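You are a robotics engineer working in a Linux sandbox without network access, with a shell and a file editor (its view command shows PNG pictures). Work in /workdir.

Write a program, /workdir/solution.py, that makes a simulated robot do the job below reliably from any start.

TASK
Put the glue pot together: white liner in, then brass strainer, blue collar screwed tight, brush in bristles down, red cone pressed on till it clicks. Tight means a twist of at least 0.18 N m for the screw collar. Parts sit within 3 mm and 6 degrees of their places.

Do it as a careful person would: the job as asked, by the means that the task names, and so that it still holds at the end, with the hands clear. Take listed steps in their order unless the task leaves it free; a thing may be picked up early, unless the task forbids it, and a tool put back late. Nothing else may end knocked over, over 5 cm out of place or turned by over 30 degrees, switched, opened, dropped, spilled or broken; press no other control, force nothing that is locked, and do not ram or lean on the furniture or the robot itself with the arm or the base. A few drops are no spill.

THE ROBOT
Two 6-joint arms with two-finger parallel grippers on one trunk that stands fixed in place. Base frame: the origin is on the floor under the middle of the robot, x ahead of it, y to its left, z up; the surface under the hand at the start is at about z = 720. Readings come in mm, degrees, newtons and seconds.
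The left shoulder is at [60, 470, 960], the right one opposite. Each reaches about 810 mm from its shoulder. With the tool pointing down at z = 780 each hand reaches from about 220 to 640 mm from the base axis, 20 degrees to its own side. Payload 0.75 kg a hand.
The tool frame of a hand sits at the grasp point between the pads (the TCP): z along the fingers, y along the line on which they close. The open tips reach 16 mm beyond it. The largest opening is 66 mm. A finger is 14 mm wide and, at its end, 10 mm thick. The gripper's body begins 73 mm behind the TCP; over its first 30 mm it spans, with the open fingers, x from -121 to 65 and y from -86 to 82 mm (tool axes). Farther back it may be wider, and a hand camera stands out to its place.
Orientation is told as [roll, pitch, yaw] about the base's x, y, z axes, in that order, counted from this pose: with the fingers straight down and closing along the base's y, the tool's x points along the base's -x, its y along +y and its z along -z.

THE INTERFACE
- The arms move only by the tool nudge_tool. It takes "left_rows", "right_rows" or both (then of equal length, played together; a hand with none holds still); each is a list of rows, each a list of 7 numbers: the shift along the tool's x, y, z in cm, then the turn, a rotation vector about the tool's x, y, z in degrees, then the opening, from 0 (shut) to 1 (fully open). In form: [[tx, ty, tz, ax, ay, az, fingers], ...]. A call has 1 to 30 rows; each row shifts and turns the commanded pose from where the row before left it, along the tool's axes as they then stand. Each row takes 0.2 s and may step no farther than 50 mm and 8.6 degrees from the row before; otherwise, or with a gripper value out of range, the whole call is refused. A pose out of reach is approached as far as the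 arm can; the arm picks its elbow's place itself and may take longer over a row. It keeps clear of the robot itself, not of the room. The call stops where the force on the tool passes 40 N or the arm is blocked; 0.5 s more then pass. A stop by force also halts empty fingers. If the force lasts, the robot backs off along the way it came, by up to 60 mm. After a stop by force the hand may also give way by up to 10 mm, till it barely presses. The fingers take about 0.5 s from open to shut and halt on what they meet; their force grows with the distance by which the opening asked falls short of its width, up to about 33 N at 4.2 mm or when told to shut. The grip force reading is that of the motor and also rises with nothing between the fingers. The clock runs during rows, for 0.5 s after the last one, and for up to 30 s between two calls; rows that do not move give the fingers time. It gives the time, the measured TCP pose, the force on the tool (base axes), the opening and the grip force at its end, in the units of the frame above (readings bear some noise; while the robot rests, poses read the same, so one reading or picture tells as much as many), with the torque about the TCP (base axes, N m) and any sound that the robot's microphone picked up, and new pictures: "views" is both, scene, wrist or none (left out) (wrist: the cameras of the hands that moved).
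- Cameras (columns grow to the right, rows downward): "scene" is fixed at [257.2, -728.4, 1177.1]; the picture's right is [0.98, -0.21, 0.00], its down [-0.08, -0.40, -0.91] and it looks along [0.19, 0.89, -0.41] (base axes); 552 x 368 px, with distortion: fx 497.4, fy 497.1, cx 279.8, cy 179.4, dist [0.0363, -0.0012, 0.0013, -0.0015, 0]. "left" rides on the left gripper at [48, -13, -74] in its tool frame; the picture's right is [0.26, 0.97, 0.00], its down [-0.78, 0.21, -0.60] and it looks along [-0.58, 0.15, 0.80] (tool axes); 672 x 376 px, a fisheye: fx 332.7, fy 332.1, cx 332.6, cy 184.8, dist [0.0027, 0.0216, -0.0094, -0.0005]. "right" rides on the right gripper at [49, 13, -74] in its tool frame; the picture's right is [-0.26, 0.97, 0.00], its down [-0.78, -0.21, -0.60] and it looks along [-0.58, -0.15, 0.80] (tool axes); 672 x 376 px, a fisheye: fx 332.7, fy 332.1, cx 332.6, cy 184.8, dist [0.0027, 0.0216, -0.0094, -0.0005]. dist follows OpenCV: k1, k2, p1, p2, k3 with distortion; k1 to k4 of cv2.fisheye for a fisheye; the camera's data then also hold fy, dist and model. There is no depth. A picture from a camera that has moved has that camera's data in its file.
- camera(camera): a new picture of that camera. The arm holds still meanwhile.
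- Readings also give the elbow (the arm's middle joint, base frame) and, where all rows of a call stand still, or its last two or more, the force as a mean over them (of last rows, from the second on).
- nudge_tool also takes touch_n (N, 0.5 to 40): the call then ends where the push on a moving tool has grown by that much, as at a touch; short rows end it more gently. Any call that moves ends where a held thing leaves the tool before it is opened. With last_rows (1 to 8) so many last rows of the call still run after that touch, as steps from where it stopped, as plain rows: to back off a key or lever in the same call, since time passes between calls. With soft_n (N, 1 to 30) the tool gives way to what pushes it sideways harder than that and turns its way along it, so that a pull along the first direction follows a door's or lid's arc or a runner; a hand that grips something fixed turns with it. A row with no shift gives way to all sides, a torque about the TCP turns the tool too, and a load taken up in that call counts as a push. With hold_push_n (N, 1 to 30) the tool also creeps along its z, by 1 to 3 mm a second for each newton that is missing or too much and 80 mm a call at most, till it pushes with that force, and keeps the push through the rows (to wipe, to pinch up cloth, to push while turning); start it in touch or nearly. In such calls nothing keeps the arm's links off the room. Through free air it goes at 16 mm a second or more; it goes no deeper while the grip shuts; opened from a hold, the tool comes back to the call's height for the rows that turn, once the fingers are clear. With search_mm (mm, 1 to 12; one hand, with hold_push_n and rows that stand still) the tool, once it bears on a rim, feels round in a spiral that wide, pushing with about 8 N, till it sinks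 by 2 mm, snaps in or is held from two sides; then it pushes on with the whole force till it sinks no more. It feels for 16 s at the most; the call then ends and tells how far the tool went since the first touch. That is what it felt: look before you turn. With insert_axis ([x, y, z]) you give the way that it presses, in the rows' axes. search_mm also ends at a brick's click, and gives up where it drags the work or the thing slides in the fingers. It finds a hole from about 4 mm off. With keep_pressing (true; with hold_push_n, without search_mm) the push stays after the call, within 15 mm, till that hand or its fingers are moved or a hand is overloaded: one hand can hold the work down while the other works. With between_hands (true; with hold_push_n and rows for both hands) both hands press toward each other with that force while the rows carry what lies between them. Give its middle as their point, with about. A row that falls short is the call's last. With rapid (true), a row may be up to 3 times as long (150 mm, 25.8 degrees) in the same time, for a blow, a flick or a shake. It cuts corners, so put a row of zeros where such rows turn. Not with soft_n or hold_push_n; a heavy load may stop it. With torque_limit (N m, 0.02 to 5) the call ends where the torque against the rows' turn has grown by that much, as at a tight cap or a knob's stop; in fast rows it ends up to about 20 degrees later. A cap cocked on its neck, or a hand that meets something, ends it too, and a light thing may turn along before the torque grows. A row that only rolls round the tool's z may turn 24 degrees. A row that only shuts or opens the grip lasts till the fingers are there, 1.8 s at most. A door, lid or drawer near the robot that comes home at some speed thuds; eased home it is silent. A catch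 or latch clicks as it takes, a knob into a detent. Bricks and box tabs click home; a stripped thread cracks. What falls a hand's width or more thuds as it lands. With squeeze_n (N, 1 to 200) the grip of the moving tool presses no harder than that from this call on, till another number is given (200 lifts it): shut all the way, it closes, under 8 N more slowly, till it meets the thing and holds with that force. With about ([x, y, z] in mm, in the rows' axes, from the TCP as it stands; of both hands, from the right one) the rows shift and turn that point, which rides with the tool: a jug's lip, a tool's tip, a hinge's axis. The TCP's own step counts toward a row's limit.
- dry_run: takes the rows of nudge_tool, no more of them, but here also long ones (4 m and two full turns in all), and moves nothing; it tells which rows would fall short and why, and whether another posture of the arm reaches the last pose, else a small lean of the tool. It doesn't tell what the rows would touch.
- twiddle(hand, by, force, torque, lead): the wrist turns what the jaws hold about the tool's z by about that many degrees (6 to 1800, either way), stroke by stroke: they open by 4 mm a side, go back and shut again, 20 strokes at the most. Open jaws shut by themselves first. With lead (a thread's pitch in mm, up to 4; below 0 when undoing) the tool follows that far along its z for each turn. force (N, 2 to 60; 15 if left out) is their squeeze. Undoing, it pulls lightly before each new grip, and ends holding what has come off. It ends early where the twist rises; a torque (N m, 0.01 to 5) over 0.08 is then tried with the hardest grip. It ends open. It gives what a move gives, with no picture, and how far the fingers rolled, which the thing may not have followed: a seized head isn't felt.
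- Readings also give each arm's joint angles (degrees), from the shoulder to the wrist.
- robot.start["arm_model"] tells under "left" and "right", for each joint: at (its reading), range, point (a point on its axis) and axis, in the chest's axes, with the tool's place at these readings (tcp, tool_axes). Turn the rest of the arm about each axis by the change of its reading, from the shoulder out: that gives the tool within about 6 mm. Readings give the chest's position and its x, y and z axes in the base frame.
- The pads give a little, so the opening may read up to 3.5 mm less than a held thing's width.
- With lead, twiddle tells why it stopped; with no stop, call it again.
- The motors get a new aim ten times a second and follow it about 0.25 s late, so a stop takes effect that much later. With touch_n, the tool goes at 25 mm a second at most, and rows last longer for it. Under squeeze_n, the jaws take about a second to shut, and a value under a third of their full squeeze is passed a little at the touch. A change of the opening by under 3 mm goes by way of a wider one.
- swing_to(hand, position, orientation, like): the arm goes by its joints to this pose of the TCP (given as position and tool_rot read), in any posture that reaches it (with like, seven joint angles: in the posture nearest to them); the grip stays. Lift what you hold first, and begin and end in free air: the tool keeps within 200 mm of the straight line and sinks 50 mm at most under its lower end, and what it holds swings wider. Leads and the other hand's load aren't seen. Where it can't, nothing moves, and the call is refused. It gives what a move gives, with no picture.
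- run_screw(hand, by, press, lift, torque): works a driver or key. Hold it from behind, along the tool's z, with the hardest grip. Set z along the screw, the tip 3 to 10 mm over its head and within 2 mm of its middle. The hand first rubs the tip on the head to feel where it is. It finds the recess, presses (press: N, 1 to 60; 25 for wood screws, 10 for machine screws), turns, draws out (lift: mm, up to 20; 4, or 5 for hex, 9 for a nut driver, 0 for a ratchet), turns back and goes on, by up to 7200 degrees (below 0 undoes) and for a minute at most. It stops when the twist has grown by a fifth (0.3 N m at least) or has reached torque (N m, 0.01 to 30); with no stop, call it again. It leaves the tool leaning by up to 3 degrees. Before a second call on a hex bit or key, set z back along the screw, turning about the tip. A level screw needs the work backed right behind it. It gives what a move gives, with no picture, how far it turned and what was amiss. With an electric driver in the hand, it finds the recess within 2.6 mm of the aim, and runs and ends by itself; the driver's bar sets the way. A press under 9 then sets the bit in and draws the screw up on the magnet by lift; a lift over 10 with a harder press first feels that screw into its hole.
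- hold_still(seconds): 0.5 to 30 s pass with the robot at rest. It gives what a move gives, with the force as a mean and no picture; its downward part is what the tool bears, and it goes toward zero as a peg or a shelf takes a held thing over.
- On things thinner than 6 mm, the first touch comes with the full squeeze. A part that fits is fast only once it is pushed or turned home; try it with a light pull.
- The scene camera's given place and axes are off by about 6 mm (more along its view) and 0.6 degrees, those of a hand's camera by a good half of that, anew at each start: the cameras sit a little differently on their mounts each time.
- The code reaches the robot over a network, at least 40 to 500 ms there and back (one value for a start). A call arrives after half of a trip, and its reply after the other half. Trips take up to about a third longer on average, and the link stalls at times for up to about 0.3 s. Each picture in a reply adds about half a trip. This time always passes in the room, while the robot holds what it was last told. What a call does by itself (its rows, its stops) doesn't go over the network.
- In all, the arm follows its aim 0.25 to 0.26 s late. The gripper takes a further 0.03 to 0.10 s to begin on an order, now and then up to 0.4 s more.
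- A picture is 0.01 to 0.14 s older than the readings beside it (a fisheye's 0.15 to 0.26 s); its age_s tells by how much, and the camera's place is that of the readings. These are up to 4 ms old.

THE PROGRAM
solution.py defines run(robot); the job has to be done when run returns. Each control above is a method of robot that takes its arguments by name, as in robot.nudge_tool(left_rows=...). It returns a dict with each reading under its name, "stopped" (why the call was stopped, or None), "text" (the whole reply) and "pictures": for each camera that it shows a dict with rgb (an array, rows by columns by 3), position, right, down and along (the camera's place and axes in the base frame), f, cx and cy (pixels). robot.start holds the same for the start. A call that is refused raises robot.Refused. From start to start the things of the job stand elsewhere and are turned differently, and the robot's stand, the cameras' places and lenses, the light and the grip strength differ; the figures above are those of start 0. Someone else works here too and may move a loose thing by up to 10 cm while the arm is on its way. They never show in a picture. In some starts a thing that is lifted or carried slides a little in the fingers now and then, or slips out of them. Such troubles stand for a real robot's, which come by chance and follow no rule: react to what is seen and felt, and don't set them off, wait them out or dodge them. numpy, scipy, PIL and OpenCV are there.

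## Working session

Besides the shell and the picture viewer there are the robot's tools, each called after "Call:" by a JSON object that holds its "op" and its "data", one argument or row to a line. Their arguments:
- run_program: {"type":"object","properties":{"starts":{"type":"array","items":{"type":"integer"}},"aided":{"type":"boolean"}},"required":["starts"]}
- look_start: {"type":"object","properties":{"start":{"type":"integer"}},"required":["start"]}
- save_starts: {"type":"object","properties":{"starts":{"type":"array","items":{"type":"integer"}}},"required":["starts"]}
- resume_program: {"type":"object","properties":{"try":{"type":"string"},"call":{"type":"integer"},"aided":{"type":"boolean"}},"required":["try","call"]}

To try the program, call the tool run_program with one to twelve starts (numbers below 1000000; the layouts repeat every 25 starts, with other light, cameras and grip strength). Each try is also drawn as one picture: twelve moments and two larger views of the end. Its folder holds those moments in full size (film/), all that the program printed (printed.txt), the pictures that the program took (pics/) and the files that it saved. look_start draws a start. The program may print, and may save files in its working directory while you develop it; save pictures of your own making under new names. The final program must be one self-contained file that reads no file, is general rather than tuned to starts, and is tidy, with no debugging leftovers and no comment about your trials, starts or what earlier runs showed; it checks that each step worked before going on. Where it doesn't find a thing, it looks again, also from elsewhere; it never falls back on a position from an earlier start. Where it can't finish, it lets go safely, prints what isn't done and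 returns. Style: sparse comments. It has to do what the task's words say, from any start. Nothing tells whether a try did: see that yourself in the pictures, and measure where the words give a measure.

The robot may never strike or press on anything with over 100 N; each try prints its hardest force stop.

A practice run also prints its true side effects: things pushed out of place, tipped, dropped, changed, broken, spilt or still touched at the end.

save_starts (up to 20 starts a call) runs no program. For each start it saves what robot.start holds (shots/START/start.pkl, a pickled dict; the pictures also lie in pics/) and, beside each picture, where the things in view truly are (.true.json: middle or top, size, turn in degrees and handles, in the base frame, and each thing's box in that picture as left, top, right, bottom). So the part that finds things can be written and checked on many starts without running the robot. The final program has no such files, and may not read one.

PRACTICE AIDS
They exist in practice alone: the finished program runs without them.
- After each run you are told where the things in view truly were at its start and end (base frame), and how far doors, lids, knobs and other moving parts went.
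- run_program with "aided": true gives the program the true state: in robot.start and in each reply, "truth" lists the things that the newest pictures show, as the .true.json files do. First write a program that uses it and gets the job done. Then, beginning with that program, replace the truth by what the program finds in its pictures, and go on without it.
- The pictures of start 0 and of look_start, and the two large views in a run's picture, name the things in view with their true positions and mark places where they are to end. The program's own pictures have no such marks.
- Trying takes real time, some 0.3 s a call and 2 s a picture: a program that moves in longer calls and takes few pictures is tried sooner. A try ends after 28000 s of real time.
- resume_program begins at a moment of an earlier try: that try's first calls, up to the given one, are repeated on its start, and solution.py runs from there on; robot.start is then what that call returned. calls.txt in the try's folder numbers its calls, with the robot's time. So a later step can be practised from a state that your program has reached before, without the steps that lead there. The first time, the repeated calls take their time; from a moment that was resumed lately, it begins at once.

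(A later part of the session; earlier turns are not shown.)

Call:
{"op": "run_program", "data": {
  "starts": [0,1,2,14],
  "aided": true
}}

```text
start 0: the program ran to its end; ended at 101 s after 43 calls; force stops 0; side effects: gp liner is still touched; picture: runs/010_start0/film.png
truly, at the start (base frame, mm): glue pot middle [457.0, -91.0, 759.0], turned -86.0 degrees; liner middle [526.0, 185.0, 755.0], turned -6.0 degrees; strainer middle [539.0, 60.0, 755.0], turned -27.0 degrees; pot brush middle [414.0, 47.0, 777.0], turned 87.0 degrees; screw collar middle [444.0, -239.0, 740.0], turned 71.0 degrees; cone cap middle [533.0, -221.0, 748.0], turned 46.0 degrees; brush holder middle [592.0, -60.0, 749.0], turned -90.0 degrees; gluer switch middle [682.0, 205.0, 831.0], turned to -45.0 degrees (shut -45.0, open 45.0); belt switch middle [682.0, 262.0, 831.0], turned to -45.0 degrees (shut -45.0, open 45.0); belt speed dial middle [682.0, 319.0, 831.0], turned to -45.0 degrees (shut -45.0, open 45.0)
truly, at the end (base frame, mm): glue pot middle [457.0, -91.0, 759.0], turned -86.0 degrees; liner middle [458.0, -92.0, 830.0], turned -116.0 degrees; strainer middle [539.0, 60.0, 755.0], turned -27.0 degrees; pot brush middle [414.0, 47.0, 777.0], turned 87.0 degrees; screw collar middle [444.0, -239.0, 740.0], turned 71.0 degrees; cone cap middle [533.0, -221.0, 748.0], turned 46.0 degrees; brush holder middle [592.0, -60.0, 749.0], turned -90.0 degrees; gluer switch middle [682.0, 205.0, 831.0], turned to -45.0 degrees (shut -45.0, open 45.0); belt switch middle [682.0, 262.0, 831.0], turned to -45.0 degrees (shut -45.0, open 45.0)
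truly, parts that move: gluer switch turns from -45 (shut) to 45 (open) degrees: -45 at the start, -45 to -45 on the way, -45 at the end; belt switch turns from -45 (shut) to 45 (open) degrees: -45 at the start, -45 to -45 on the way, -45 at the end; belt speed dial turns from -45 (shut) to 45 (open) degrees: -45 at the start, -45 to -45 on the way, -45 at the end; heater switch turns from -45 (shut) to 45 (open) degrees: -45 at the start, -45 to -45 on the way, -45 at the end; temperature dial turns from -45 (shut) to 45 (open) degrees: 0 at the start, 0 to 0 on the way, 0 at the end
Traceback (most recent call last):
  File "solution.py", line 1270, in run
    globals().get('_experiment', _run)(spy)
    ~~~~~~~~~~~~~~~~~~~~~~~~~~~~~~~~~~^^^^^
  File "solution.py", line 1286, in _experiment
    job.deliver(name, job.pick(name))
    ~~~~~~~~~~~^^^^^^^^^^^^^^^^^^^^^^
  File "solution.py", line 1229, in g
    out = f(self, *a, **k)
  File "solution.py", line 1145, in deliver
    self.settle(hand, lambda: goal(part.release), held.base, 2, 1, pace=5, touch_n=10)
    ~~~~~~~~~~~^^^^^^^^^^^^^^^^^^^^^^^^^^^^^^^^^^^^^^^^^^^^^^^^^^^^^^^^^^^^^^^^^^^^^^^
  File "solution.py", line 1229, in g
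    out = f(self, *a, **k)
  File "solution.py", line 1090, in settle
    raise Trouble(stop)
<run_path>.Trouble: stopped in row 5 (left hand): the force on the tool changed by as much as was asked; the commanded pose now lies on the row's line, as far along as the tool got

real 153 cpu 24 calls 43

start 1: the program ran to its end; ended at 105 s after 48 calls; force stops 0; side effects: gp liner is still touched; picture: runs/010_start1/film.png
truly, at the start (base frame, mm): glue pot middle [359.0, 35.0, 759.0], turned -81.0 degrees; liner middle [495.0, 143.0, 755.0], turned -8.0 degrees; strainer middle [436.0, 223.0, 755.0], turned -126.0 degrees; pot brush middle [329.0, -109.0, 777.0], turned -15.0 degrees; screw collar middle [492.0, -49.0, 740.0], turned -70.0 degrees; cone cap middle [403.0, -137.0, 748.0], turned -76.0 degrees; gluer switch middle [582.0, 305.0, 831.0], turned to -45.0 degrees (shut -45.0, open 45.0); belt switch middle [582.0, 362.0, 831.0], turned to -45.0 degrees (shut -45.0, open 45.0); belt speed dial middle [582.0, 419.0, 831.0], turned to -45.0 degrees (shut -45.0, open 45.0); heater switch middle [582.0, 476.0, 831.0], turned to -45.0 degrees (shut -45.0, open 45.0); brush holder middle [492.0, 40.0, 749.0], turned -90.0 degrees; temperature dial middle [582.0, 533.0, 831.0], turned to 0.0 degrees (shut -45.0, open 45.0)
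truly, at the end (base frame, mm): glue pot middle [359.0, 35.0, 759.0], turned -81.0 degrees; liner middle [358.0, 35.0, 825.0], turned -27.0 degrees; strainer middle [436.0, 223.0, 755.0], turned -126.0 degrees; pot brush middle [329.0, -109.0, 777.0], turned -15.0 degrees; screw collar middle [492.0, -49.0, 740.0], turned -70.0 degrees; cone cap middle [403.0, -137.0, 748.0], turned -76.0 degrees; brush holder middle [492.0, 40.0, 749.0], turned -90.0 degrees; gluer switch middle [582.0, 305.0, 831.0], turned to -45.0 degrees (shut -45.0, open 45.0); belt switch middle [582.0, 362.0, 831.0], turned to -45.0 degrees (shut -45.0, open 45.0); belt speed dial middle [582.0, 419.0, 831.0], turned to -45.0 degrees (shut -45.0, open 45.0)
truly, parts that move: gluer switch turns from -45 (shut) to 45 (open) degrees: -45 at the start, -45 to -45 on the way, -45 at the end; belt switch turns from -45 (shut) to 45 (open) degrees: -45 at the start, -45 to -45 on the way, -45 at the end; belt speed dial turns from -45 (shut) to 45 (open) degrees: -45 at the start, -45 to -45 on the way, -45 at the end; heater switch turns from -45 (shut) to 45 (open) degrees: -45 at the start, -45 to -45 on the way, -45 at the end; temperature dial turns from -45 (shut) to 45 (open) degrees: 0 at the start, 0 to 0 on the way, 0 at the end
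Traceback (most recent call last):
  File "solution.py", line 1270, in run
    globals().get('_experiment', _run)(spy)
    ~~~~~~~~~~~~~~~~~~~~~~~~~~~~~~~~~~^^^^^
  File "solution.py", line 1286, in _experiment
    job.deliver(name, job.pick(name))
    ~~~~~~~~~~~^^^^^^^^^^^^^^^^^^^^^^
  File "solution.py", line 1229, in g
    out = f(self, *a, **k)
  File "solution.py", line 1145, in deliver
    self.settle(hand, lambda: goal(part.release), held.base, 2, 1, pace=5, touch_n=10)
    ~~~~~~~~~~~^^^^^^^^^^^^^^^^^^^^^^^^^^^^^^^^^^^^^^^^^^^^^^^^^^^^^^^^^^^^^^^^^^^^^^^
  File "solution.py", line 1229, in g
    out = f(self, *a, **k)
  File "solution.py", line 1090, in settle
    raise Trouble(stop)
<run_path>.Trouble: stopped in row 6 (left hand): the force on the tool changed by as much as was asked; the commanded pose now lies on the row's line, as far along as the tool got

real 151 cpu 20 calls 48

start 2: the program ran to its end; ended at 184 s after 93 calls; force stops 0; side effects: none; picture: runs/010_start2/film.png
truly, at the start (base frame, mm): glue pot middle [405.0, 96.0, 759.0], turned -83.0 degrees; liner middle [423.0, 252.0, 755.0], turned -162.0 degrees; strainer middle [554.0, 238.0, 755.0], turned 107.0 degrees; pot brush middle [557.0, -102.0, 777.0], turned 17.0 degrees; screw collar middle [464.0, -112.0, 740.0], turned 29.0 degrees; cone cap middle [456.0, -12.0, 748.0], turned 99.0 degrees; brush holder middle [542.0, 90.0, 749.0], turned -90.0 degrees; gluer switch middle [632.0, 355.0, 831.0], turned to -45.0 degrees (shut -45.0, open 45.0); belt switch middle [632.0, 412.0, 831.0], turned to -45.0 degrees (shut -45.0, open 45.0); belt speed dial middle [632.0, 469.0, 831.0], turned to -45.0 degrees (shut -45.0, open 45.0)
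truly, at the end (base frame, mm): glue pot middle [405.0, 96.0, 759.0], turned -83.0 degrees; liner middle [405.0, 95.0, 772.0], turned 177.0 degrees; strainer middle [405.0, 95.0, 781.0], turned 86.0 degrees; pot brush middle [557.0, -102.0, 777.0], turned 17.0 degrees; screw collar middle [516.0, -175.0, 740.0], turned 32.0 degrees; cone cap middle [456.0, -12.0, 748.0], turned 99.0 degrees; brush holder middle [542.0, 90.0, 749.0], turned -90.0 degrees; belt switch middle [632.0, 412.0, 831.0], turned to -45.0 degrees (shut -45.0, open 45.0); gluer switch middle [632.0, 355.0, 831.0], turned to -45.0 degrees (shut -45.0, open 45.0); belt speed dial middle [632.0, 469.0, 831.0], turned to -45.0 degrees (shut -45.0, open 45.0); heater switch middle [632.0, 526.0, 831.0], turned to -45.0 degrees (shut -45.0, open 45.0); temperature dial middle [632.0, 583.0, 831.0], turned to 0.0 degrees (shut -45.0, open 45.0); size 41 right insole middle [807.0, -297.0, 753.0]; size 41 right insole middle [801.0, -313.0, 754.0]; size 41 right insole middle [817.0, -280.0, 751.0]; size 41 right insole middle [825.0, -263.0, 747.0]
truly, parts that move: gluer switch turns from -45 (shut) to 45 (open) degrees: -45 at the start, -45 to -45 on the way, -45 at the end; belt switch turns from -45 (shut) to 45 (open) degrees: -45 at the start, -45 to -45 on the way, -45 at the end; belt speed dial turns from -45 (shut) to 45 (open) degrees: -45 at the start, -45 to -45 on the way, -45 at the end; heater switch turns from -45 (shut) to 45 (open) degrees: -45 at the start, -45 to -45 on the way, -45 at the end; temperature dial turns from -45 (shut) to 45 (open) degrees: 0 at the start, 0 to 0 on the way, 0 at the end
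Traceback (most recent call last):
  File "solution.py", line 1270, in run
    globals().get('_experiment', _run)(spy)
    ~~~~~~~~~~~~~~~~~~~~~~~~~~~~~~~~~~^^^^^
  File "solution.py", line 1286, in _experiment
    job.deliver(name, job.pick(name))
                      ~~~~~~~~^^^^^^
  File "solution.py", line 1114, in pick
    check()
    ~~~~~^^
  File "solution.py", line 1108, in check
    raise Trouble(f"the {name} is not where it was")
<run_path>.Trouble: the collar is not where it was

real 259 cpu 33 calls 93

start 14: the program ran to its end; ended at 207 s after 108 calls; force stops 0; side effects: gp collar is still touched; picture: runs/010_start14/film.png
truly, at the start (base frame, mm): glue pot middle [361.0, 79.0, 759.0], turned -171.0 degrees; liner middle [486.0, 218.0, 755.0], turned 165.0 degrees; strainer middle [478.0, 133.0, 755.0], turned 102.0 degrees; pot brush middle [367.0, 210.0, 777.0], turned -137.0 degrees; screw collar middle [357.0, -144.0, 740.0], turned -137.0 degrees; cone cap middle [436.0, -58.0, 748.0], turned 162.0 degrees; gluer switch middle [582.0, 305.0, 831.0], turned to -45.0 degrees (shut -45.0, open 45.0); belt switch middle [582.0, 362.0, 831.0], turned to -45.0 degrees (shut -45.0, open 45.0); belt speed dial middle [582.0, 419.0, 831.0], turned to -45.0 degrees (shut -45.0, open 45.0); heater switch middle [582.0, 476.0, 831.0], turned to -45.0 degrees (shut -45.0, open 45.0); brush holder middle [492.0, 40.0, 749.0], turned -90.0 degrees; temperature dial middle [582.0, 533.0, 831.0], turned to 0.0 degrees (shut -45.0, open 45.0)
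truly, at the end (base frame, mm): glue pot middle [361.0, 79.0, 759.0], turned -171.0 degrees; liner middle [362.0, 79.0, 772.0], turned 154.0 degrees; strainer middle [362.0, 80.0, 781.0], turned 90.0 degrees; pot brush middle [367.0, 210.0, 777.0], turned -137.0 degrees; screw collar middle [362.0, 79.0, 828.0], turned -86.0 degrees; cone cap middle [436.0, -58.0, 748.0], turned 162.0 degrees; brush holder middle [492.0, 40.0, 749.0], turned -90.0 degrees; belt switch middle [582.0, 362.0, 831.0], turned to -45.0 degrees (shut -45.0, open 45.0); belt speed dial middle [582.0, 419.0, 831.0], turned to -45.0 degrees (shut -45.0, open 45.0); gluer switch middle [582.0, 305.0, 831.0], turned to -45.0 degrees (shut -45.0, open 45.0); heater switch middle [582.0, 476.0, 831.0], turned to -45.0 degrees (shut -45.0, open 45.0); temperature dial middle [582.0, 533.0, 831.0], turned to 0.0 degrees (shut -45.0, open 45.0)
truly, parts that move: gluer switch turns from -45 (shut) to 45 (open) degrees: -45 at the start, -45 to -45 on the way, -45 at the end; belt switch turns from -45 (shut) to 45 (open) degrees: -45 at the start, -45 to -45 on the way, -45 at the end; belt speed dial turns from -45 (shut) to 45 (open) degrees: -45 at the start, -45 to -45 on the way, -45 at the end; heater switch turns from -45 (shut) to 45 (open) degrees: -45 at the start, -45 to -45 on the way, -45 at the end; temperature dial turns from -45 (shut) to 45 (open) degrees: 0 at the start, 0 to 0 on the way, 0 at the end
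Traceback (most recent call last):
  File "solution.py", line 1270, in run
    globals().get('_experiment', _run)(spy)
    ~~~~~~~~~~~~~~~~~~~~~~~~~~~~~~~~~~^^^^^
  File "solution.py", line 1286, in _experiment
    job.deliver(name, job.pick(name))
    ~~~~~~~~~~~^^^^^^^^^^^^^^^^^^^^^^
  File "solution.py", line 1229, in g
    out = f(self, *a, **k)
  File "solution.py", line 1145, in deliver
    self.settle(hand, lambda: goal(part.release), held.base, 2, 1, pace=5, touch_n=10)
    ~~~~~~~~~~~^^^^^^^^^^^^^^^^^^^^^^^^^^^^^^^^^^^^^^^^^^^^^^^^^^^^^^^^^^^^^^^^^^^^^^^
  File "solution.py", line 1229, in g
    out = f(self, *a, **k)
  File "solution.py", line 1090, in settle
    raise Trouble(stop)
<run_path>.Trouble: stopped in row 5 (right hand): the force on the tool changed by as much as was asked; the commanded pose now lies on the row's line, as far along as the tool got

real 300 cpu 37 calls 108
```

```bash
cd /workdir && ls runs src dev && wc -l src/*.py && cat src/a_geo.py
```

```text
dev:
a.png
arm0.py
b.png
base.py
cal0.py
cal1.py
cal2.py
fing0.py
fing1.py
fing2.py
fingD.npy
fingM.npy
fingM2.npy
h1.py
h2.py
h3.py
h4.py
h5.py
h6.py
h7.py
h8.py
kin.py
lag.py
lib.py
m_left_0.png
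m_left_1.png
m_left_2.png
m_right_0.png
m_right_1.png
m_right_2.png
m_scene_0.png
m_scene_1.png
m_scene_2.png
mont.py
p0.py
poses0.pkl
poses1.pkl
rows.pkl
t1.py
truth.py
vis0.py
w0.py
z_dev.py
z_ramp.py
z_x1.py

runs:
002_start1
004_start0
005_start0
006_start0
007_start0
007_start1
008_start0
008_start1
009_start0
010_start0
010_start1
010_start14
010_start2

src:
a_geo.py
b_see.py
c_arm.py
d_world.py
e_rig.py
f_job.py
  270 src/a_geo.py
  276 src/b_see.py
   70 src/c_arm.py
  222 src/d_world.py
  157 src/e_rig.py
  163 src/f_job.py
 1158 total
"""Assembles the glue pot: liner, strainer, screw collar, brush and cone cap.

All parts are turned shapes. Their outlines are fitted to the pictures, and one Kalman
filter draws from these fits both the places of the parts and the errors of arms and cameras.
Units: mm, degrees, newtons.
"""
from collections import namedtuple
from itertools import combinations, product

import cv2
import numpy as np
from scipy.spatial import ConvexHull, cKDTree

TABLE = 720.0
RAD = np.pi / 180
UP = np.array([0.0, 0.0, 1.0])
DOWN = np.diag([-1.0, 1.0, -1.0])
HANDS = ("left", "right")


class Trouble(Exception):
    """A step has failed, but may be tried again."""


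class GiveUp(Exception):
    """The job cannot be finished."""


def other(hand):
    return HANDS[hand == "left"]


def rot(vector):
    return cv2.Rodrigues(np.asarray(vector, float) * RAD)[0]


def rotvec(matrix):
    skew = np.array([matrix[2, 1] - matrix[1, 2], matrix[0, 2] - matrix[2, 0], matrix[1, 0] - matrix[0, 1]]) / 2
    if np.trace(matrix) > 2.99:
        return skew / RAD
    return cv2.Rodrigues(matrix)[0].ravel() / RAD


def squared_up(matrix):
    u, _, vt = np.linalg.svd(np.asarray(matrix, float))
    return u @ vt


def unit(vector):
    return vector / (np.linalg.norm(vector, axis=-1, keepdims=True) + 1e-12)


def angle(a, b):
    return np.arccos(np.clip(unit(a) @ unit(b), -1, 1)) / RAD


def turn_onto(a, b):
    return rot(unit(np.cross(a, b)) * angle(a, b))


def carried(offset):
    """Maps a small shift and turn at one point to those at a point this far from it."""
    out = np.eye(6)
    out[:3, 3:] = np.cross(np.eye(3), offset).T * RAD
    return out


def turned(matrix):
    return np.kron(np.eye(2), matrix)


def spaced(count):
    return (np.arange(count) + 0.5) / count


class Shape:
    """A turned part. Profile rows: radius, height, whether that circle shows as an edge."""

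    def __init__(self, profile, patches):
        table = np.array(profile, float)
        self.r, self.z, self.shows = table[:, 0], table[:, 1], table[:, 2] > 0
        self.radius, self.height = self.r.max(), self.z.max()
        self.patches = np.array(patches, float)
        steps = set(zip(np.maximum(self.r[1:], self.r[:-1]), np.maximum(self.z[1:], self.z[:-1])))
        self.bulk = np.array([a for a in steps if not any(b != a and b[0] >= a[0] and b[1] >= a[1] for b in steps)]).T
        self.hull = np.array([[r * np.cos(phi), r * np.sin(phi), z] for r, top in self.bulk.T
                              for z in (0, top / 2, top) for phi in 2 * np.pi * spaced(12)])

    def hides(self, points, eye):
        """Which of the points (in the part's frame) the part hides from the eye."""
        ray = unit(eye - points)
        (x, y, z), (dx, dy, dz) = points.T[:, :, None], ray.T[:, :, None]
        r0, r1, z0, z1 = self.r[:-1], self.r[1:], self.z[:-1], self.z[1:]
        flat = z0 == z1
        t = (z0[flat] - z) / np.where(np.abs(dz) < 1e-9, 1e-9, dz)
        r = np.hypot(x + t * dx, y + t * dy)
        hidden = ((t > 0.8) & ((r - r0[flat]) * (r - r1[flat]) < 0)).any(1)
        r0, r1, z0, z1 = r0[~flat], r1[~flat], z0[~flat], z1[~flat]
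        slope = (r1 - r0) / (z1 - z0)
        r = r0 + slope * (z - z0) - 0.15 * np.sign(z1 - z0)
        a = dx * dx + dy * dy - (slope * dz) ** 2 + 1e-12
        b = x * dx + y * dy - r * slope * dz
        disc = b * b - a * (x * x + y * y - r * r)
        for sign in (-1, 1):
            t = (sign * np.sqrt(np.abs(disc)) - b) / a
            hidden |= ((disc > 0) & (t > 0.8) & ((z + t * dz - z0) * (z + t * dz - z1) < 0)).any(1)
        return hidden

    def outline(self, eye, step):
        """Points and tangents of the rims and flanks that show from the eye."""
        points, tangents = [], []
        for r, z in zip(self.r[self.shows], self.z[self.shows]):
            phi = 2 * np.pi * spaced(max(12, int(2 * np.pi * r / step)))
            points.append(np.c_[r * np.cos(phi), r * np.sin(phi), np.full(len(phi), z)])
            tangents.append(np.c_[-np.sin(phi), np.cos(phi), np.zeros(len(phi))])
        for r0, r1, z0, z1 in zip(self.r, self.r[1:], self.z, self.z[1:]):
            if z1 - z0 < 4:
                continue
            ratio = (r0 + (r1 - r0) * (eye[2] - z0) / (z1 - z0)) / (np.hypot(*eye[:2]) + 1e-9)
            if abs(ratio) >= 1:
                continue
            share = spaced(max(1, int(0.8 * (z1 - z0) / step)))[:, None]
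            for phi in np.arctan2(eye[1], eye[0]) + np.array([-1, 1]) * np.arccos(ratio):
                low, high = (np.array([r * np.cos(phi), r * np.sin(phi), z]) for r, z in ((r0, z0), (r1, z1)))
                points.append(low + share * (high - low))
                tangents.append(np.tile(unit(high - low), (len(share), 1)))
        points, tangents = np.vstack(points), np.vstack(tangents)
        seen = ~self.hides(points, eye)
        return points[seen], tangents[seen]

    def distance(self, points):
        """How far the points (in the part's frame) are from the part, taken as solid from its foot up."""
        r, z = np.hypot(points[..., :1], points[..., 1:2]), points[..., 2:]
        gaps = np.stack([r - self.bulk[0], np.maximum(z - self.bulk[1], -z)])
        return (np.linalg.norm(np.maximum(gaps, 0), axis=0) + np.minimum(gaps.max(0), 0)).min(-1)

    def skin(self, azimuth, grown=0.0):
        """Points on the coloured patches that face the azimuth, or beside the flanks if grown."""
        r, z = self.patches.T
        turns = np.array([-90, 90] if grown else [-55, -25, 0, 25, 55]) * RAD
        phi = np.asarray(azimuth)[..., None] + np.repeat(turns, len(r))
        r, z = np.tile(r + grown, len(turns)), np.tile(z, len(turns))
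        return np.stack([r * np.cos(phi), r * np.sin(phi), z + 0 * phi], -1)


SHAPES = {
    "pot": Shape([(0, 0, 0), (58.5, 0, 1), (58.5, 12.6, 1), (25.8, 12.6, 1), (26, 67.2, 1), (26, 77, 1),
                  (22.7, 77, 1), (22.7, 10, 0), (0, 10, 0)],
                 [(54, 12.6), (46, 12.6), (36, 12.6), (26, 22), (26, 60)]),
    "liner": Shape([(0, 0, 0), (22.2, 2, 1), (22.2, 60.5, 0), (25.4, 60.5, 1), (25.4, 70.4, 1), (19, 70.4, 1),
                    (19, 3, 0), (0, 3, 0)],
                   [(22, 10), (22, 25), (22, 40), (25, 65), (22, 70.4)]),
    "strainer": Shape([(0, 0, 0), (18.5, 2, 1), (18.5, 61.4, 0), (24.8, 61.4, 1), (24.8, 69.4, 1),
                       (16.8, 69.4, 1), (16.8, 3, 0), (0, 3, 0)],
                      [(18, 10), (18, 25), (18, 40), (24.5, 65), (21, 69.4)]),
    "collar": Shape([(0, 0, 0), (29.6, 0, 1), (29.6, 29.7, 1), (17.3, 29.7, 1), (17.3, 38.5, 0), (16.3, 39.6, 1),
                     (12.1, 39.6, 1), (12.1, 26, 0), (0, 26, 0)],
                    [(29, 7), (29, 20), (26, 29.7), (21, 29.7), (15, 39.6)]),
    "brush": Shape([(0, 0, 0), (8.6, 2.5, 1), (8.6, 21, 0), (7.6, 21, 0), (7.6, 40, 0), (6.7, 40, 0), (6.7, 78.5, 0),
                    (15.4, 78.5, 0), (15.4, 80.5, 1), (7.9, 80.5, 1), (7.9, 110.5, 0), (6.5, 113.5, 1), (0, 113.5, 0)],
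                   [(8, 10), (6.5, 50), (7.5, 92), (7.5, 104), (3, 113.5)]),
    "cone": Shape([(0, 0, 0), (21, 0, 1), (21, 16, 0), (12.4, 56, 1), (0, 56, 0)],
                  [(21, 7), (20, 20), (17, 34), (14, 48), (6, 56)]),
    "holder": Shape([(0, 0, 0), (29.6, 0, 0), (29.6, 6.2, 1), (13.3, 6.2, 1), (13.3, 57.6, 1), (11.2, 57.6, 1),
                     (11.2, 6, 0), (0, 6, 0)],
                    [(27, 6.2), (23, 6.2), (18, 6.2), (13, 25), (13, 45)]),
}

class Solid:
    """A convex piece of the hand, in the tool frame. A finger's piece has a side and moves with the opening."""

    def __init__(self, corners, side=0):
        corners = np.array(corners, float) * [1, side or 1, 1]
        self.way = np.array([0, side / 2, 0])
        self.planes = np.unique(ConvexHull(corners).equations.round(6), axis=0)
        self.points = np.vstack([np.linspace(a, b, 2 + int(np.linalg.norm(b - a) / 18))
                                 for a, b in combinations(corners, 2) if np.isclose(a, b, atol=20).any()])

    def hides(self, points, eye, opening):
        height = (points - opening * self.way) @ self.planes[:, :3].T + self.planes[:, 3]
        rate = (eye - points) @ self.planes[:, :3].T
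        crossing = -height / np.where(np.abs(rate) < 1e-9, 1e-9, rate)
        enters = np.where(rate < 0, crossing, 0).max(1)
        return np.maximum(enters, 0) < np.where(rate >= 0, crossing, 1).min(1)


FINGER_TIP = np.array([3.0, 0.0, 10.0])
FINGER_EDGE = np.array([[16.8, 19.7, -25], [8.6, 1.9, 16], [8.6, 0.1, 16], [-1.2, 0.1, 16], [-18.5, 4.7, -35]])
BLADE = [[9.4, -0.4, 16.8], [9.4, 2.6, 16.8], [-2, -0.4, 16.8], [-2, 2.6, 16.8],
         [25, 5, -55], [24, 34, -55], [-26, 6, -55], [-26, 34, -55]]
KNUCKLE = [[x, y, z] for x, z in ((20, -36), (31, -47), (33, -62), (20, -75), (0, -55)) for y in (4, 37)]
FINGERS = [Solid(corners, side) for corners in (BLADE, KNUCKLE) for side in (-1, 1)]
BODY = [Solid(list(product(*spans))) for spans in (
    ((-42, 36), (-92, 92), (-104, -70)),  # rail
    ((30, 66), (-28, 28), (-92, -60)),  # camera
    ((-123, -25), (-28, 28), (-150, -85)),  # bracket
    ((-32, 32), (-34, 34), (-230, -100)))]  # wrist


def hand_points(opening):
    return np.vstack([solid.points + opening * solid.way for solid in FINGERS + BODY])


class Chain:
    """The six joints of one arm."""
    USED = [0, 1, 3, 4, 5, 6]

    def __init__(self, model, chest):
        self.rest = np.array(model["at"])[self.USED]
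        self.points = np.array(model["point"])[self.USED] + chest
        self.axes = unit(np.array(model["axis"])[self.USED])
        self.limits = np.array(model["range"])[self.USED]
        self.tcp = np.array(model["tcp"]) + chest
        self.frame = squared_up(np.array(model["tool_axes"]).T)
        self.shoulder = self.points[1]
        self.wrist = (self.points[4] - self.tcp) @ self.frame
        self.links = np.linalg.norm(np.diff(self.points[[1, 2, 4]], axis=0), axis=1)
        self.senses = np.round([self.axes[0, 2], 1, 1, self.axes[3] @ unit(self.points[4] - self.points[2]),
                                1, self.axes[5] @ self.frame[:, 2]])

    def forward(self, q):
        """The tool's position and axes, and how each joint shifts and turns them."""
        turn, shift, axes, points = np.eye(3), np.zeros(3), [], []
        for axis, point, change in zip(self.axes, self.points, q - self.rest):
            axes.append(turn @ axis)
            points.append(turn @ point + shift)
            step = rot(axis * change)
            shift = shift + turn @ (point - step @ point)
            turn = turn @ step
        position, axes = turn @ self.tcp + shift, np.array(axes)
        return position, turn @ self.frame, np.vstack([np.cross(axes, position - points).T * RAD, axes.T])

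    def inverse(self, position, frame, q):
        """Joint angles near q for the pose, and by how much they miss it."""
        q = np.array(q, float)
        for _ in range(40):
            at, axes, jacobian = self.forward(q)
            miss = np.r_[position - at, rotvec(frame @ axes.T)]
            if np.abs(miss).max() < 2e-3:
                break
            step = np.linalg.solve(jacobian.T @ jacobian + 1e-3 * np.eye(6), jacobian.T @ miss)
            q += step * min(1, 15 / np.abs(step).max())
        return q, np.abs(miss).max()

    def arm_angles(self, wrist):
        """The first three joints for this place of the wrist, but for a constant."""
        (x, y, z), (upper, fore) = wrist - self.shoulder, self.links
        span = np.clip(np.linalg.norm([x, y, z]), 50, upper + fore - 0.1)
        lift = np.arctan2(z, np.hypot(x, y)) + np.arccos((upper ** 2 + span ** 2 - fore ** 2) / (2 * upper * span))
        bend = np.arccos((upper ** 2 + fore ** 2 - span ** 2) / (2 * upper * fore))
        return np.array([np.arctan2(y, x), -lift, -bend]) / RAD * self.senses[:3]

    def posture(self, position, frame):
        """Rough joint angles for the pose, with the elbow up and the forearm rolled least."""
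        q = np.zeros(6)
        q[:3] = self.rest[:3] + self.arm_angles(position + frame @ self.wrist) - self.arm_angles(self.points[4])
        m = self.forward(q)[1].T @ frame
        sense = np.sign(m[0, 2] + 1e-9)
        q[3:] = np.array([np.arctan2(sense * m[1, 2], sense * m[0, 2]), sense * np.arccos(np.clip(m[2, 2], -1, 1)),
                          np.arctan2(sense * m[2, 1], -sense * m[2, 0])]) / RAD * self.senses[3:]
        return q

    def stretch(self, position, frame):
        return np.linalg.norm(position + frame @ self.wrist - self.shoulder)

    def weight_moments(self, q):
        position, frame, jacobian = self.forward(q)
        return -(carried(frame @ [0, 0, -110]) @ jacobian)[2] / RAD / 300
```

```bash
cd /workdir && cat src/b_see.py src/c_arm.py
```

```text
def tool_frame(angles):
    roll, pitch, yaw = angles
    return rot([0, 0, yaw]) @ rot([0, pitch, 0]) @ rot([roll, 0, 0]) @ DOWN


def ramp(value, low, high):
    return np.clip((value - low) / (high - low), 0, 1)


class View:
    """One picture, with the best known place of its camera."""

    def __init__(self, camera, picture):
        self.camera = camera
        self.eye = np.array(picture["position"], float)
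        self.axes = squared_up(np.array([picture["right"], picture["down"], picture["along"]]).T)
        self.focal = np.array([picture["f"], picture.get("fy", picture["f"])])
        self.centre = np.array([picture["cx"], picture["cy"]])
        self.dist = np.array(picture.get("dist", np.zeros(5)), float)
        self.fisheye = picture.get("model") == "fisheye"
        self.image = cv2.GaussianBlur(np.asarray(picture["rgb"], np.float32), (0, 0), 0.7)
        self.size = np.array(self.image.shape[1::-1])
        soft = np.sqrt(cv2.GaussianBlur(self.image, (0, 0), 1.3) + 4)
        self.slopes = [cv2.Sobel(soft, -1, *order) / 8 for order in ((1, 0), (0, 1))]
        self.hands = []
        self.tints = {}

    def pixels(self, points):
        x, y, z = np.moveaxis((points - self.eye) @ self.axes, -1, 0)
        k = self.dist
        if self.fisheye:
            r = np.hypot(x, y) + 1e-9
            t = np.minimum(np.arctan2(r, z), 1.45)
            s = t * t
            gain = t * (1 + s * (k[0] + s * (k[1] + s * (k[2] + s * k[3])))) / r
            return np.stack([x * gain, y * gain], -1) * self.focal + self.centre
        x, y = (np.clip(v / np.maximum(z, 1), -1.5, 1.5) for v in (x, y))
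        s = x * x + y * y
        gain = 1 + s * (k[0] + s * (k[1] + s * k[4]))
        return np.stack([x * gain + 2 * k[2] * x * y + k[3] * (s + 2 * x * x),
                         y * gain + 2 * k[3] * x * y + k[2] * (s + 2 * y * y)], -1) * self.focal + self.centre

    def inside(self, pixels, margin=3):
        return ((pixels > margin) & (pixels < self.size - 1 - margin)).all(-1)

    @staticmethod
    def sample(image, pixels):
        return cv2.remap(image, pixels.astype(np.float32), None, cv2.INTER_LINEAR, borderMode=cv2.BORDER_REPLICATE)

    def normals(self, points, tangents):
        pixels = self.pixels(points)
        along = unit(self.pixels(points + 0.05 * tangents) - pixels)
        return pixels, np.c_[along[:, 1], -along[:, 0]]

    def pull(self, points, normals):
        """How far each point's image moves along its normal per mm of x, y and z."""
        pixels = self.pixels(points)
        return np.stack([((self.pixels(points + 0.05 * e) - pixels) * normals).sum(1) / 0.05 for e in np.eye(3)], 1)

    def profiles(self, pixels, normals, reach, image):
        steps = np.arange(-reach - 1, reach + 1.01, 0.5)
        line = pixels[:, None] + normals[:, None] * steps[:, None]
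        along = np.c_[-normals[:, 1], normals[:, 0]][:, None]
        values = sum(self.sample(image, line + k * along) for k in (-1.5, 0, 1.5)) / 3
        return steps[1:-1], values[:, 2:] - values[:, :-2], values[:, 1:-1]

    @staticmethod
    def peaks(steps, strength, reach):
        inner = strength[:, 1:-1]
        score = (inner >= strength[:, 2:]) * (inner >= strength[:, :-2]) * np.minimum(inner, 20 + 0.15 * inner)
        score = score * np.exp(-0.5 * (steps[1:-1] / (0.6 * reach)) ** 2)
        rows, best = np.arange(len(score)), score.argmax(1) + 1
        a, b, c = (strength[rows, best + k] for k in (-1, 0, 1))
        found = score.max(1) > 0
        return steps[best] + found * 0.25 * (a - c) / np.minimum(a - 2 * b + c, -1e-6), b * found, (rows, best)

    def edges(self, pixels, normals, reach):
        """Offset to the nearest edge along each normal, its clearness, and its signed contrast."""
        steps, change, level = self.profiles(pixels, normals, reach, self.image)
        offset, strength, at = self.peaks(steps, np.linalg.norm(change, axis=2), reach)
        clear = ramp(strength / np.sqrt(level[at].mean(1) + 10), 0.35, 1.0)
        return offset, clear, np.tanh(change[at].mean(1) / 25)

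    def behind_hands(self, points):
        hidden = np.zeros(len(points), bool)
        for solids, position, frame, opening in self.hands:
            for solid in solids:
                hidden |= solid.hides((points - position) @ frame, (self.eye - position) @ frame, opening)
        return hidden

    def tint(self, name):
        """How well each pixel matches the colour of the part."""
        if not self.tints:
            self.tints = colour_maps(self.image, self.table_colour())
        return self.tints[name]

    def table_colour(self):
        grid = np.stack(np.meshgrid(np.arange(380, 600, 10), np.arange(-250, 260, 10), [TABLE]), -1).reshape(-1, 3)
        pixels = self.pixels(grid)
        pixels = pixels[self.inside(pixels) & ~self.behind_hands(grid)]
        colours = self.sample(self.image, pixels[None])[0] if len(pixels) > 40 else self.image[::6, ::6].reshape(-1, 3)
        colours = colours + 3
        grey = colours.max(1) < 1.45 * colours.min(1)
        colours = colours[grey] if grey.sum() > 20 else colours
        return np.median(colours[colours.sum(1) <= np.percentile(colours.sum(1), 70)], axis=0)


def colour_maps(image, table):
    balanced = (image + 3) * (table.mean() / table).astype(np.float32)
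    hue, saturation, value = np.moveaxis(cv2.cvtColor(balanced, cv2.COLOR_RGB2HSV), -1, 0)
    bright = value / table.mean()

    def near(centre, width):
        return ramp(np.abs((hue - centre + 180) % 360 - 180), 1.5 * width, width)

    maps = {
        "pot": near(150, 30) * ramp(saturation, 0.12, 0.24),
        "liner": ramp(saturation, 0.32, 0.22) * ramp(bright, 1.8, 2.5),
        "strainer": near(44, 12) * ramp(saturation, 0.35, 0.55),
        "collar": near(217, 14) * ramp(saturation, 0.3, 0.45),
        "brush": near(32, 11) * ramp(saturation, 0.2, 0.33) * ramp(bright, 0.9, 1.3),
        "cone": near(1, 12) * ramp(saturation, 0.3, 0.45),
        "holder": ramp(saturation, 0.25, 0.15) * ramp(bright, 1.2, 1.8),
    }
    return {name: value.astype(np.float32) for name, value in maps.items()}


class Sighting:
    """The pose of one part as fitted to one picture. Others are the (shape, base, frame) that may hide it."""

    def __init__(self, view, name, base, frame, others):
        self.view, self.name, self.shape, self.others = view, name, SHAPES[name], others
        self.base, self.frame = np.array(base, float), frame
        self.count, self.match, self.colour = 0, 0.0, 0.0
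        self.information, self.gradient = np.zeros((6, 6)), np.zeros(6)

    def sure(self):
        return self.count >= 40 and self.match > 0.7 and self.colour > (0.1 if self.name == "holder" else 0.3)

    def fair(self):
        return self.count >= 25 and self.match > 0.55

    def showing(self, points):
        view = self.view
        seen = view.inside(view.pixels(points)) & ~view.behind_hands(points)
        for shape, base, frame in self.others:
            seen &= ~shape.hides((points - base) @ frame, (view.eye - base) @ frame)
        return seen

    def outline(self):
        eye = (self.view.eye - self.base) @ self.frame
        step = 3 * np.linalg.norm(eye - [0, 0, self.shape.height / 2]) / self.view.focal[0]
        points, tangents = self.shape.outline(eye, step)
        points, tangents = points @ self.frame.T + self.base, tangents @ self.frame.T
        seen = self.showing(points)
        return points[seen], tangents[seen]

    def skin(self):
        eye = (self.view.eye - self.base) @ self.frame
        points = self.shape.skin(np.arctan2(eye[1], eye[0]))
        points = points[~self.shape.hides(points + 1.5 * unit(eye - points), eye)] @ self.frame.T + self.base
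        return points[self.showing(points)]

    def slide(self, directions, reach):
        """Shifts the part within the two directions to where edges and colour agree best."""
        view, (points, tangents), skin = self.view, self.outline(), self.skin()
        if len(points) < 12:
            return
        keep = slice(None, None, 1 + len(points) // 120)
        points, normals = points[keep], view.normals(points[keep], tangents[keep])[1]
        step = 1.8 * np.linalg.norm(points.mean(0) - view.eye) / view.focal[0]
        span = np.arange(-min(int(reach / step) + 1, 20), min(int(reach / step) + 1, 20) + 1) * step
        shifts = np.stack(np.meshgrid(span, span), -1).reshape(-1, 2) @ directions
        pixels = view.pixels(points + shifts[:, None])
        slope = sum(view.sample(view.slopes[k], pixels) * normals[:, k, None] for k in (0, 1))
        score = (np.minimum(np.linalg.norm(slope, axis=2), 0.6) * view.inside(pixels)).mean(1) / 0.6
        if len(skin):
            score += 0.3 * view.sample(view.tint(self.name), view.pixels(skin + shifts[:, None])).mean(1)
        self.base = self.base + shifts[(score - 0.03 * np.linalg.norm(shifts, axis=1) / reach).argmax()]

    def fit(self, spread, reaches=(5, 4, 3, 2, 2)):
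        """Draws the outline onto the edges; spread is the covariance of shift and turn."""
        view, moved, glow = self.view, np.zeros(7), 0.0
        prior = np.zeros((7, 7))
        prior[:6, :6], prior[6, 6] = np.linalg.inv(spread), 1 / 0.25 ** 2
        for reach in reaches:
            points, tangents = self.outline()
            self.count = len(points)
            if self.count < 12:
                self.match = 0.0
                return self
            pixels, normals = view.normals(points, tangents)
            offset, clear, contrast = view.edges(pixels, normals, reach)
            pull = view.pull(points, normals)
            jacobian = np.c_[pull, np.cross(points - self.base, pull) * RAD, -contrast]
            miss, step = offset + glow * contrast, np.zeros(7)
            for _ in range(4):
                weight = clear / (1 + ((miss - jacobian @ step) / (reach / 4)) ** 2)
                normal, target = jacobian.T @ (jacobian * weight[:, None]), jacobian.T @ (weight * miss)
                step = np.linalg.solve(normal + prior, target - prior @ moved)
            moved += step
            self.base, self.frame, glow = self.base + step[:3], rot(step[3:6]) @ self.frame, moved[6]
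        self.match = float((clear * ramp(np.abs(miss - jacobian @ step), 1.2, 0.6)).mean())
        skin = self.skin()
        self.colour = float(view.sample(view.tint(self.name), view.pixels(skin)[None]).mean()) if len(skin) > 3 else 0.5
        target = target - normal @ step
        share = normal[:6, 6] / (normal[6, 6] + prior[6, 6])
        self.information = normal[:6, :6] - np.outer(share, normal[6, :6])
        self.gradient = target[:6] - share * (target[6] - prior[6, 6] * glow)
        return self


def may_hide(front, back, eye):
    ray = unit(back - eye)
    return np.linalg.norm(np.cross(front - eye, ray)) < 170 and (front - back) @ ray < 130


def candidates(view, name, height, count=3):
    """Places on the table where the colours suit the part standing upright."""
    shape, step = SHAPES[name], 5
    xs, ys = np.arange(220, 780, step), np.arange(-480, 520, step)
    places = np.stack(np.meshgrid(xs, ys, [height], indexing="ij"), -1).reshape(-1, 3)
    usable = np.flatnonzero(view.inside(view.pixels(places + [0, 0, shape.height / 2]), -15))
    if not len(usable):
        return []
    towards = view.eye - places[usable]
    azimuth, tint = np.arctan2(towards[:, 1], towards[:, 0]), cv2.GaussianBlur(view.tint(name), (0, 0), 1.5)
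    on, beside = (view.pixels(places[usable, None] + shape.skin(azimuth, grown)) for grown in (0, 14))
    score = np.zeros(len(places), np.float32)
    score[usable] = ((view.sample(tint, on) * view.inside(on, 0)).mean(1)
                     - (0.3 if name == "pot" else 0.8) * view.sample(tint, beside).mean(1))
    score, found = score.reshape(len(xs), len(ys)), []
    while len(found) < count and score.max() > 0.2:
        i, j = np.unravel_index(score.argmax(), score.shape)
        found.append(np.array([xs[i], ys[j], height], float))
        score[np.hypot(xs[:, None] - xs[i], ys - ys[j]) < 35] = 0
    return found


def finger_outline(opening):
    points, tangents = [], []
    for side in (-1, 1):
        corners = FINGER_EDGE * [1, side, 1] + [0, side * opening / 2, 0]
        for start, end, count in zip(corners, corners[1:], (30, 2, 10, 30)):
            points.append(start + spaced(count)[:, None] * (end - start))
            tangents.append(np.tile(-side * unit(end - start), (count, 1)))
    return np.vstack(points), np.vstack(tangents)


def camera_shift(views, opening):
    """How far a hand camera sits from its nominal place, judged by the fingers in views placed in the tool frame."""
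    view, (points, tangents) = views[0], finger_outline(opening)
    normals = view.normals(points, tangents)[1]
    greys = [np.log(v.image.mean(2) + 10) * 60 for v in views]
    slopes = [[cv2.Sobel(cv2.GaussianBlur(g, (0, 0), 1.2), -1, *order) / 8 for order in ((1, 0), (0, 1))]
              for g in greys]
    shift = np.zeros(3)
    for step, counts in ((0.8, (11, 11, 20)), (0.3, (4, 4, 8))):
        grid = np.stack(np.meshgrid(*[np.arange(-n, n + 1) * step for n in counts]), -1).reshape(-1, 3)
        shifts = shift + grid @ view.axes.T
        pixels = view.pixels(points - shifts[:, None])
        across = [sum(view.sample(pair[k], pixels) * normals[:, k] for k in (0, 1)) for pair in slopes]
        score = sum(np.minimum(np.maximum(a, -0.5 * a), 3).mean(1) for a in across)
        shift = shifts[(score / len(views) - 0.002 * (shifts ** 2).sum(1)).argmax()]
    for reach in (3, 2, 2):
        pixels, normals = view.normals(points - shift, tangents)
        pull, normal, target = -view.pull(points - shift, normals), np.eye(3), np.zeros(3)
        for grey in greys:
            steps, change, _ = view.profiles(pixels, normals, reach, grey)
            offset, strength, _ = view.peaks(steps, np.abs(change), reach)
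            weight = ramp(strength, 1, 8) / (1 + (offset / (reach / 3)) ** 2) * view.inside(pixels)
            normal, target = normal + pull.T @ (pull * weight[:, None]), target + pull.T @ (weight * offset)
        shift = shift + np.linalg.solve(normal, target)
    return shift


class Arm:
    """One arm's readings and its command, which has to lead the joints by their friction."""
    SLACK = np.array([0.16, 0.0, 0.45, 0.17, 0.22, 0.15])
    STILL = np.array([0.02, 0.05, 0.05, 0.08, 0.06, 0.3])
    TURNING_BACK = np.array([1.0, 25.0, 3.0, 2.0, 2.0, 1.0])

    def __init__(self, hand, start):
        self.hand = hand
        self.chain = Chain(start["arm_model"][hand], np.array(start["chest position"]))
        self.read(start)
        self.grip, self.sense = 1.0, np.zeros(6)
        self.resume()

    def read(self, reply):
        self.position = np.array(reply[self.hand + "_position"], float)
        self.frame = tool_frame(reply[self.hand + "_tool_rot"])
        self.force = np.array(reply.get(self.hand + "_mean force", reply[self.hand + "_wrist_force"]), float)
        self.opening = float(reply[self.hand + "_opening"])
        rough = np.array(reply[self.hand + "_joint angles"], float)[Chain.USED]
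        self.q = self.chain.inverse(self.position, self.frame, rough)[0]

    def lead(self, q, sense):
        lead = self.SLACK * sense
        lead[1] = 0.68 * abs(self.chain.weight_moments(q)[1]) * (sense[1] - 1)
        return lead

    def resume(self):
        """After a stop the command is only known to lie near the arm."""
        self.aim = self.q + self.lead(self.q, self.sense)

    def thrifty(self, step, lever):
        """Nearly the same small step for a point of the tool, but with fewer joints turning back."""
        jacobian = carried(lever) @ self.chain.forward(self.q)[2] / np.array([[0.3, 0.3, 1.5, 0.35, 0.35, 2]]).T
        options = []
        for used in np.array(list(product((0, 1), repeat=6))):
            part = jacobian * used
            trial = np.linalg.solve(part.T @ part + 0.5 * np.eye(6), part.T @ jacobian @ step + 0.5 * used * step)
            cost = np.sum((jacobian @ (trial - step)) ** 2) + used @ (0.3 + self.TURNING_BACK * (trial * self.sense < 0))
            options.append((cost, trial))
        return min(options, key=lambda option: option[0])[1]

    def follow(self, path):
        """Rows that bring the joints along the path."""
        rows, last, rest = [], self.q, self.aim - self.q - self.lead(self.q, self.sense)
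        for q in path:
            moving = np.abs(q - last) > self.STILL
            sense = np.where(moving, np.sign(q - last), self.sense)
            if not rows and (sense != self.sense).any():
                rows += self.rows_to(last + self.lead(last, sense) + rest)
            self.sense, last = sense, np.where(moving, q, last)
            if moving.any():
                rows += self.rows_to(last + self.lead(last, sense) + rest)
        return rows

    def rows_to(self, aim):
        position, frame, _ = self.chain.forward(self.aim)
        end, turn, _ = self.chain.forward(aim)
        count = 1 + int(max(np.linalg.norm(end - position) / 40, np.linalg.norm(rotvec(frame.T @ turn)) / 7.5))
        rows = []
        for q in np.linspace(self.aim, aim, count + 1)[1:]:
            end, turn, _ = self.chain.forward(q)
            rows.append([*map(float, np.r_[(end - position) @ frame / 10, rotvec(frame.T @ turn)]), self.grip])
            position, frame = end, turn
        self.aim = aim
        return rows

    def rest(self, count):
        return [[0.0] * 6 + [self.grip]] * count
```

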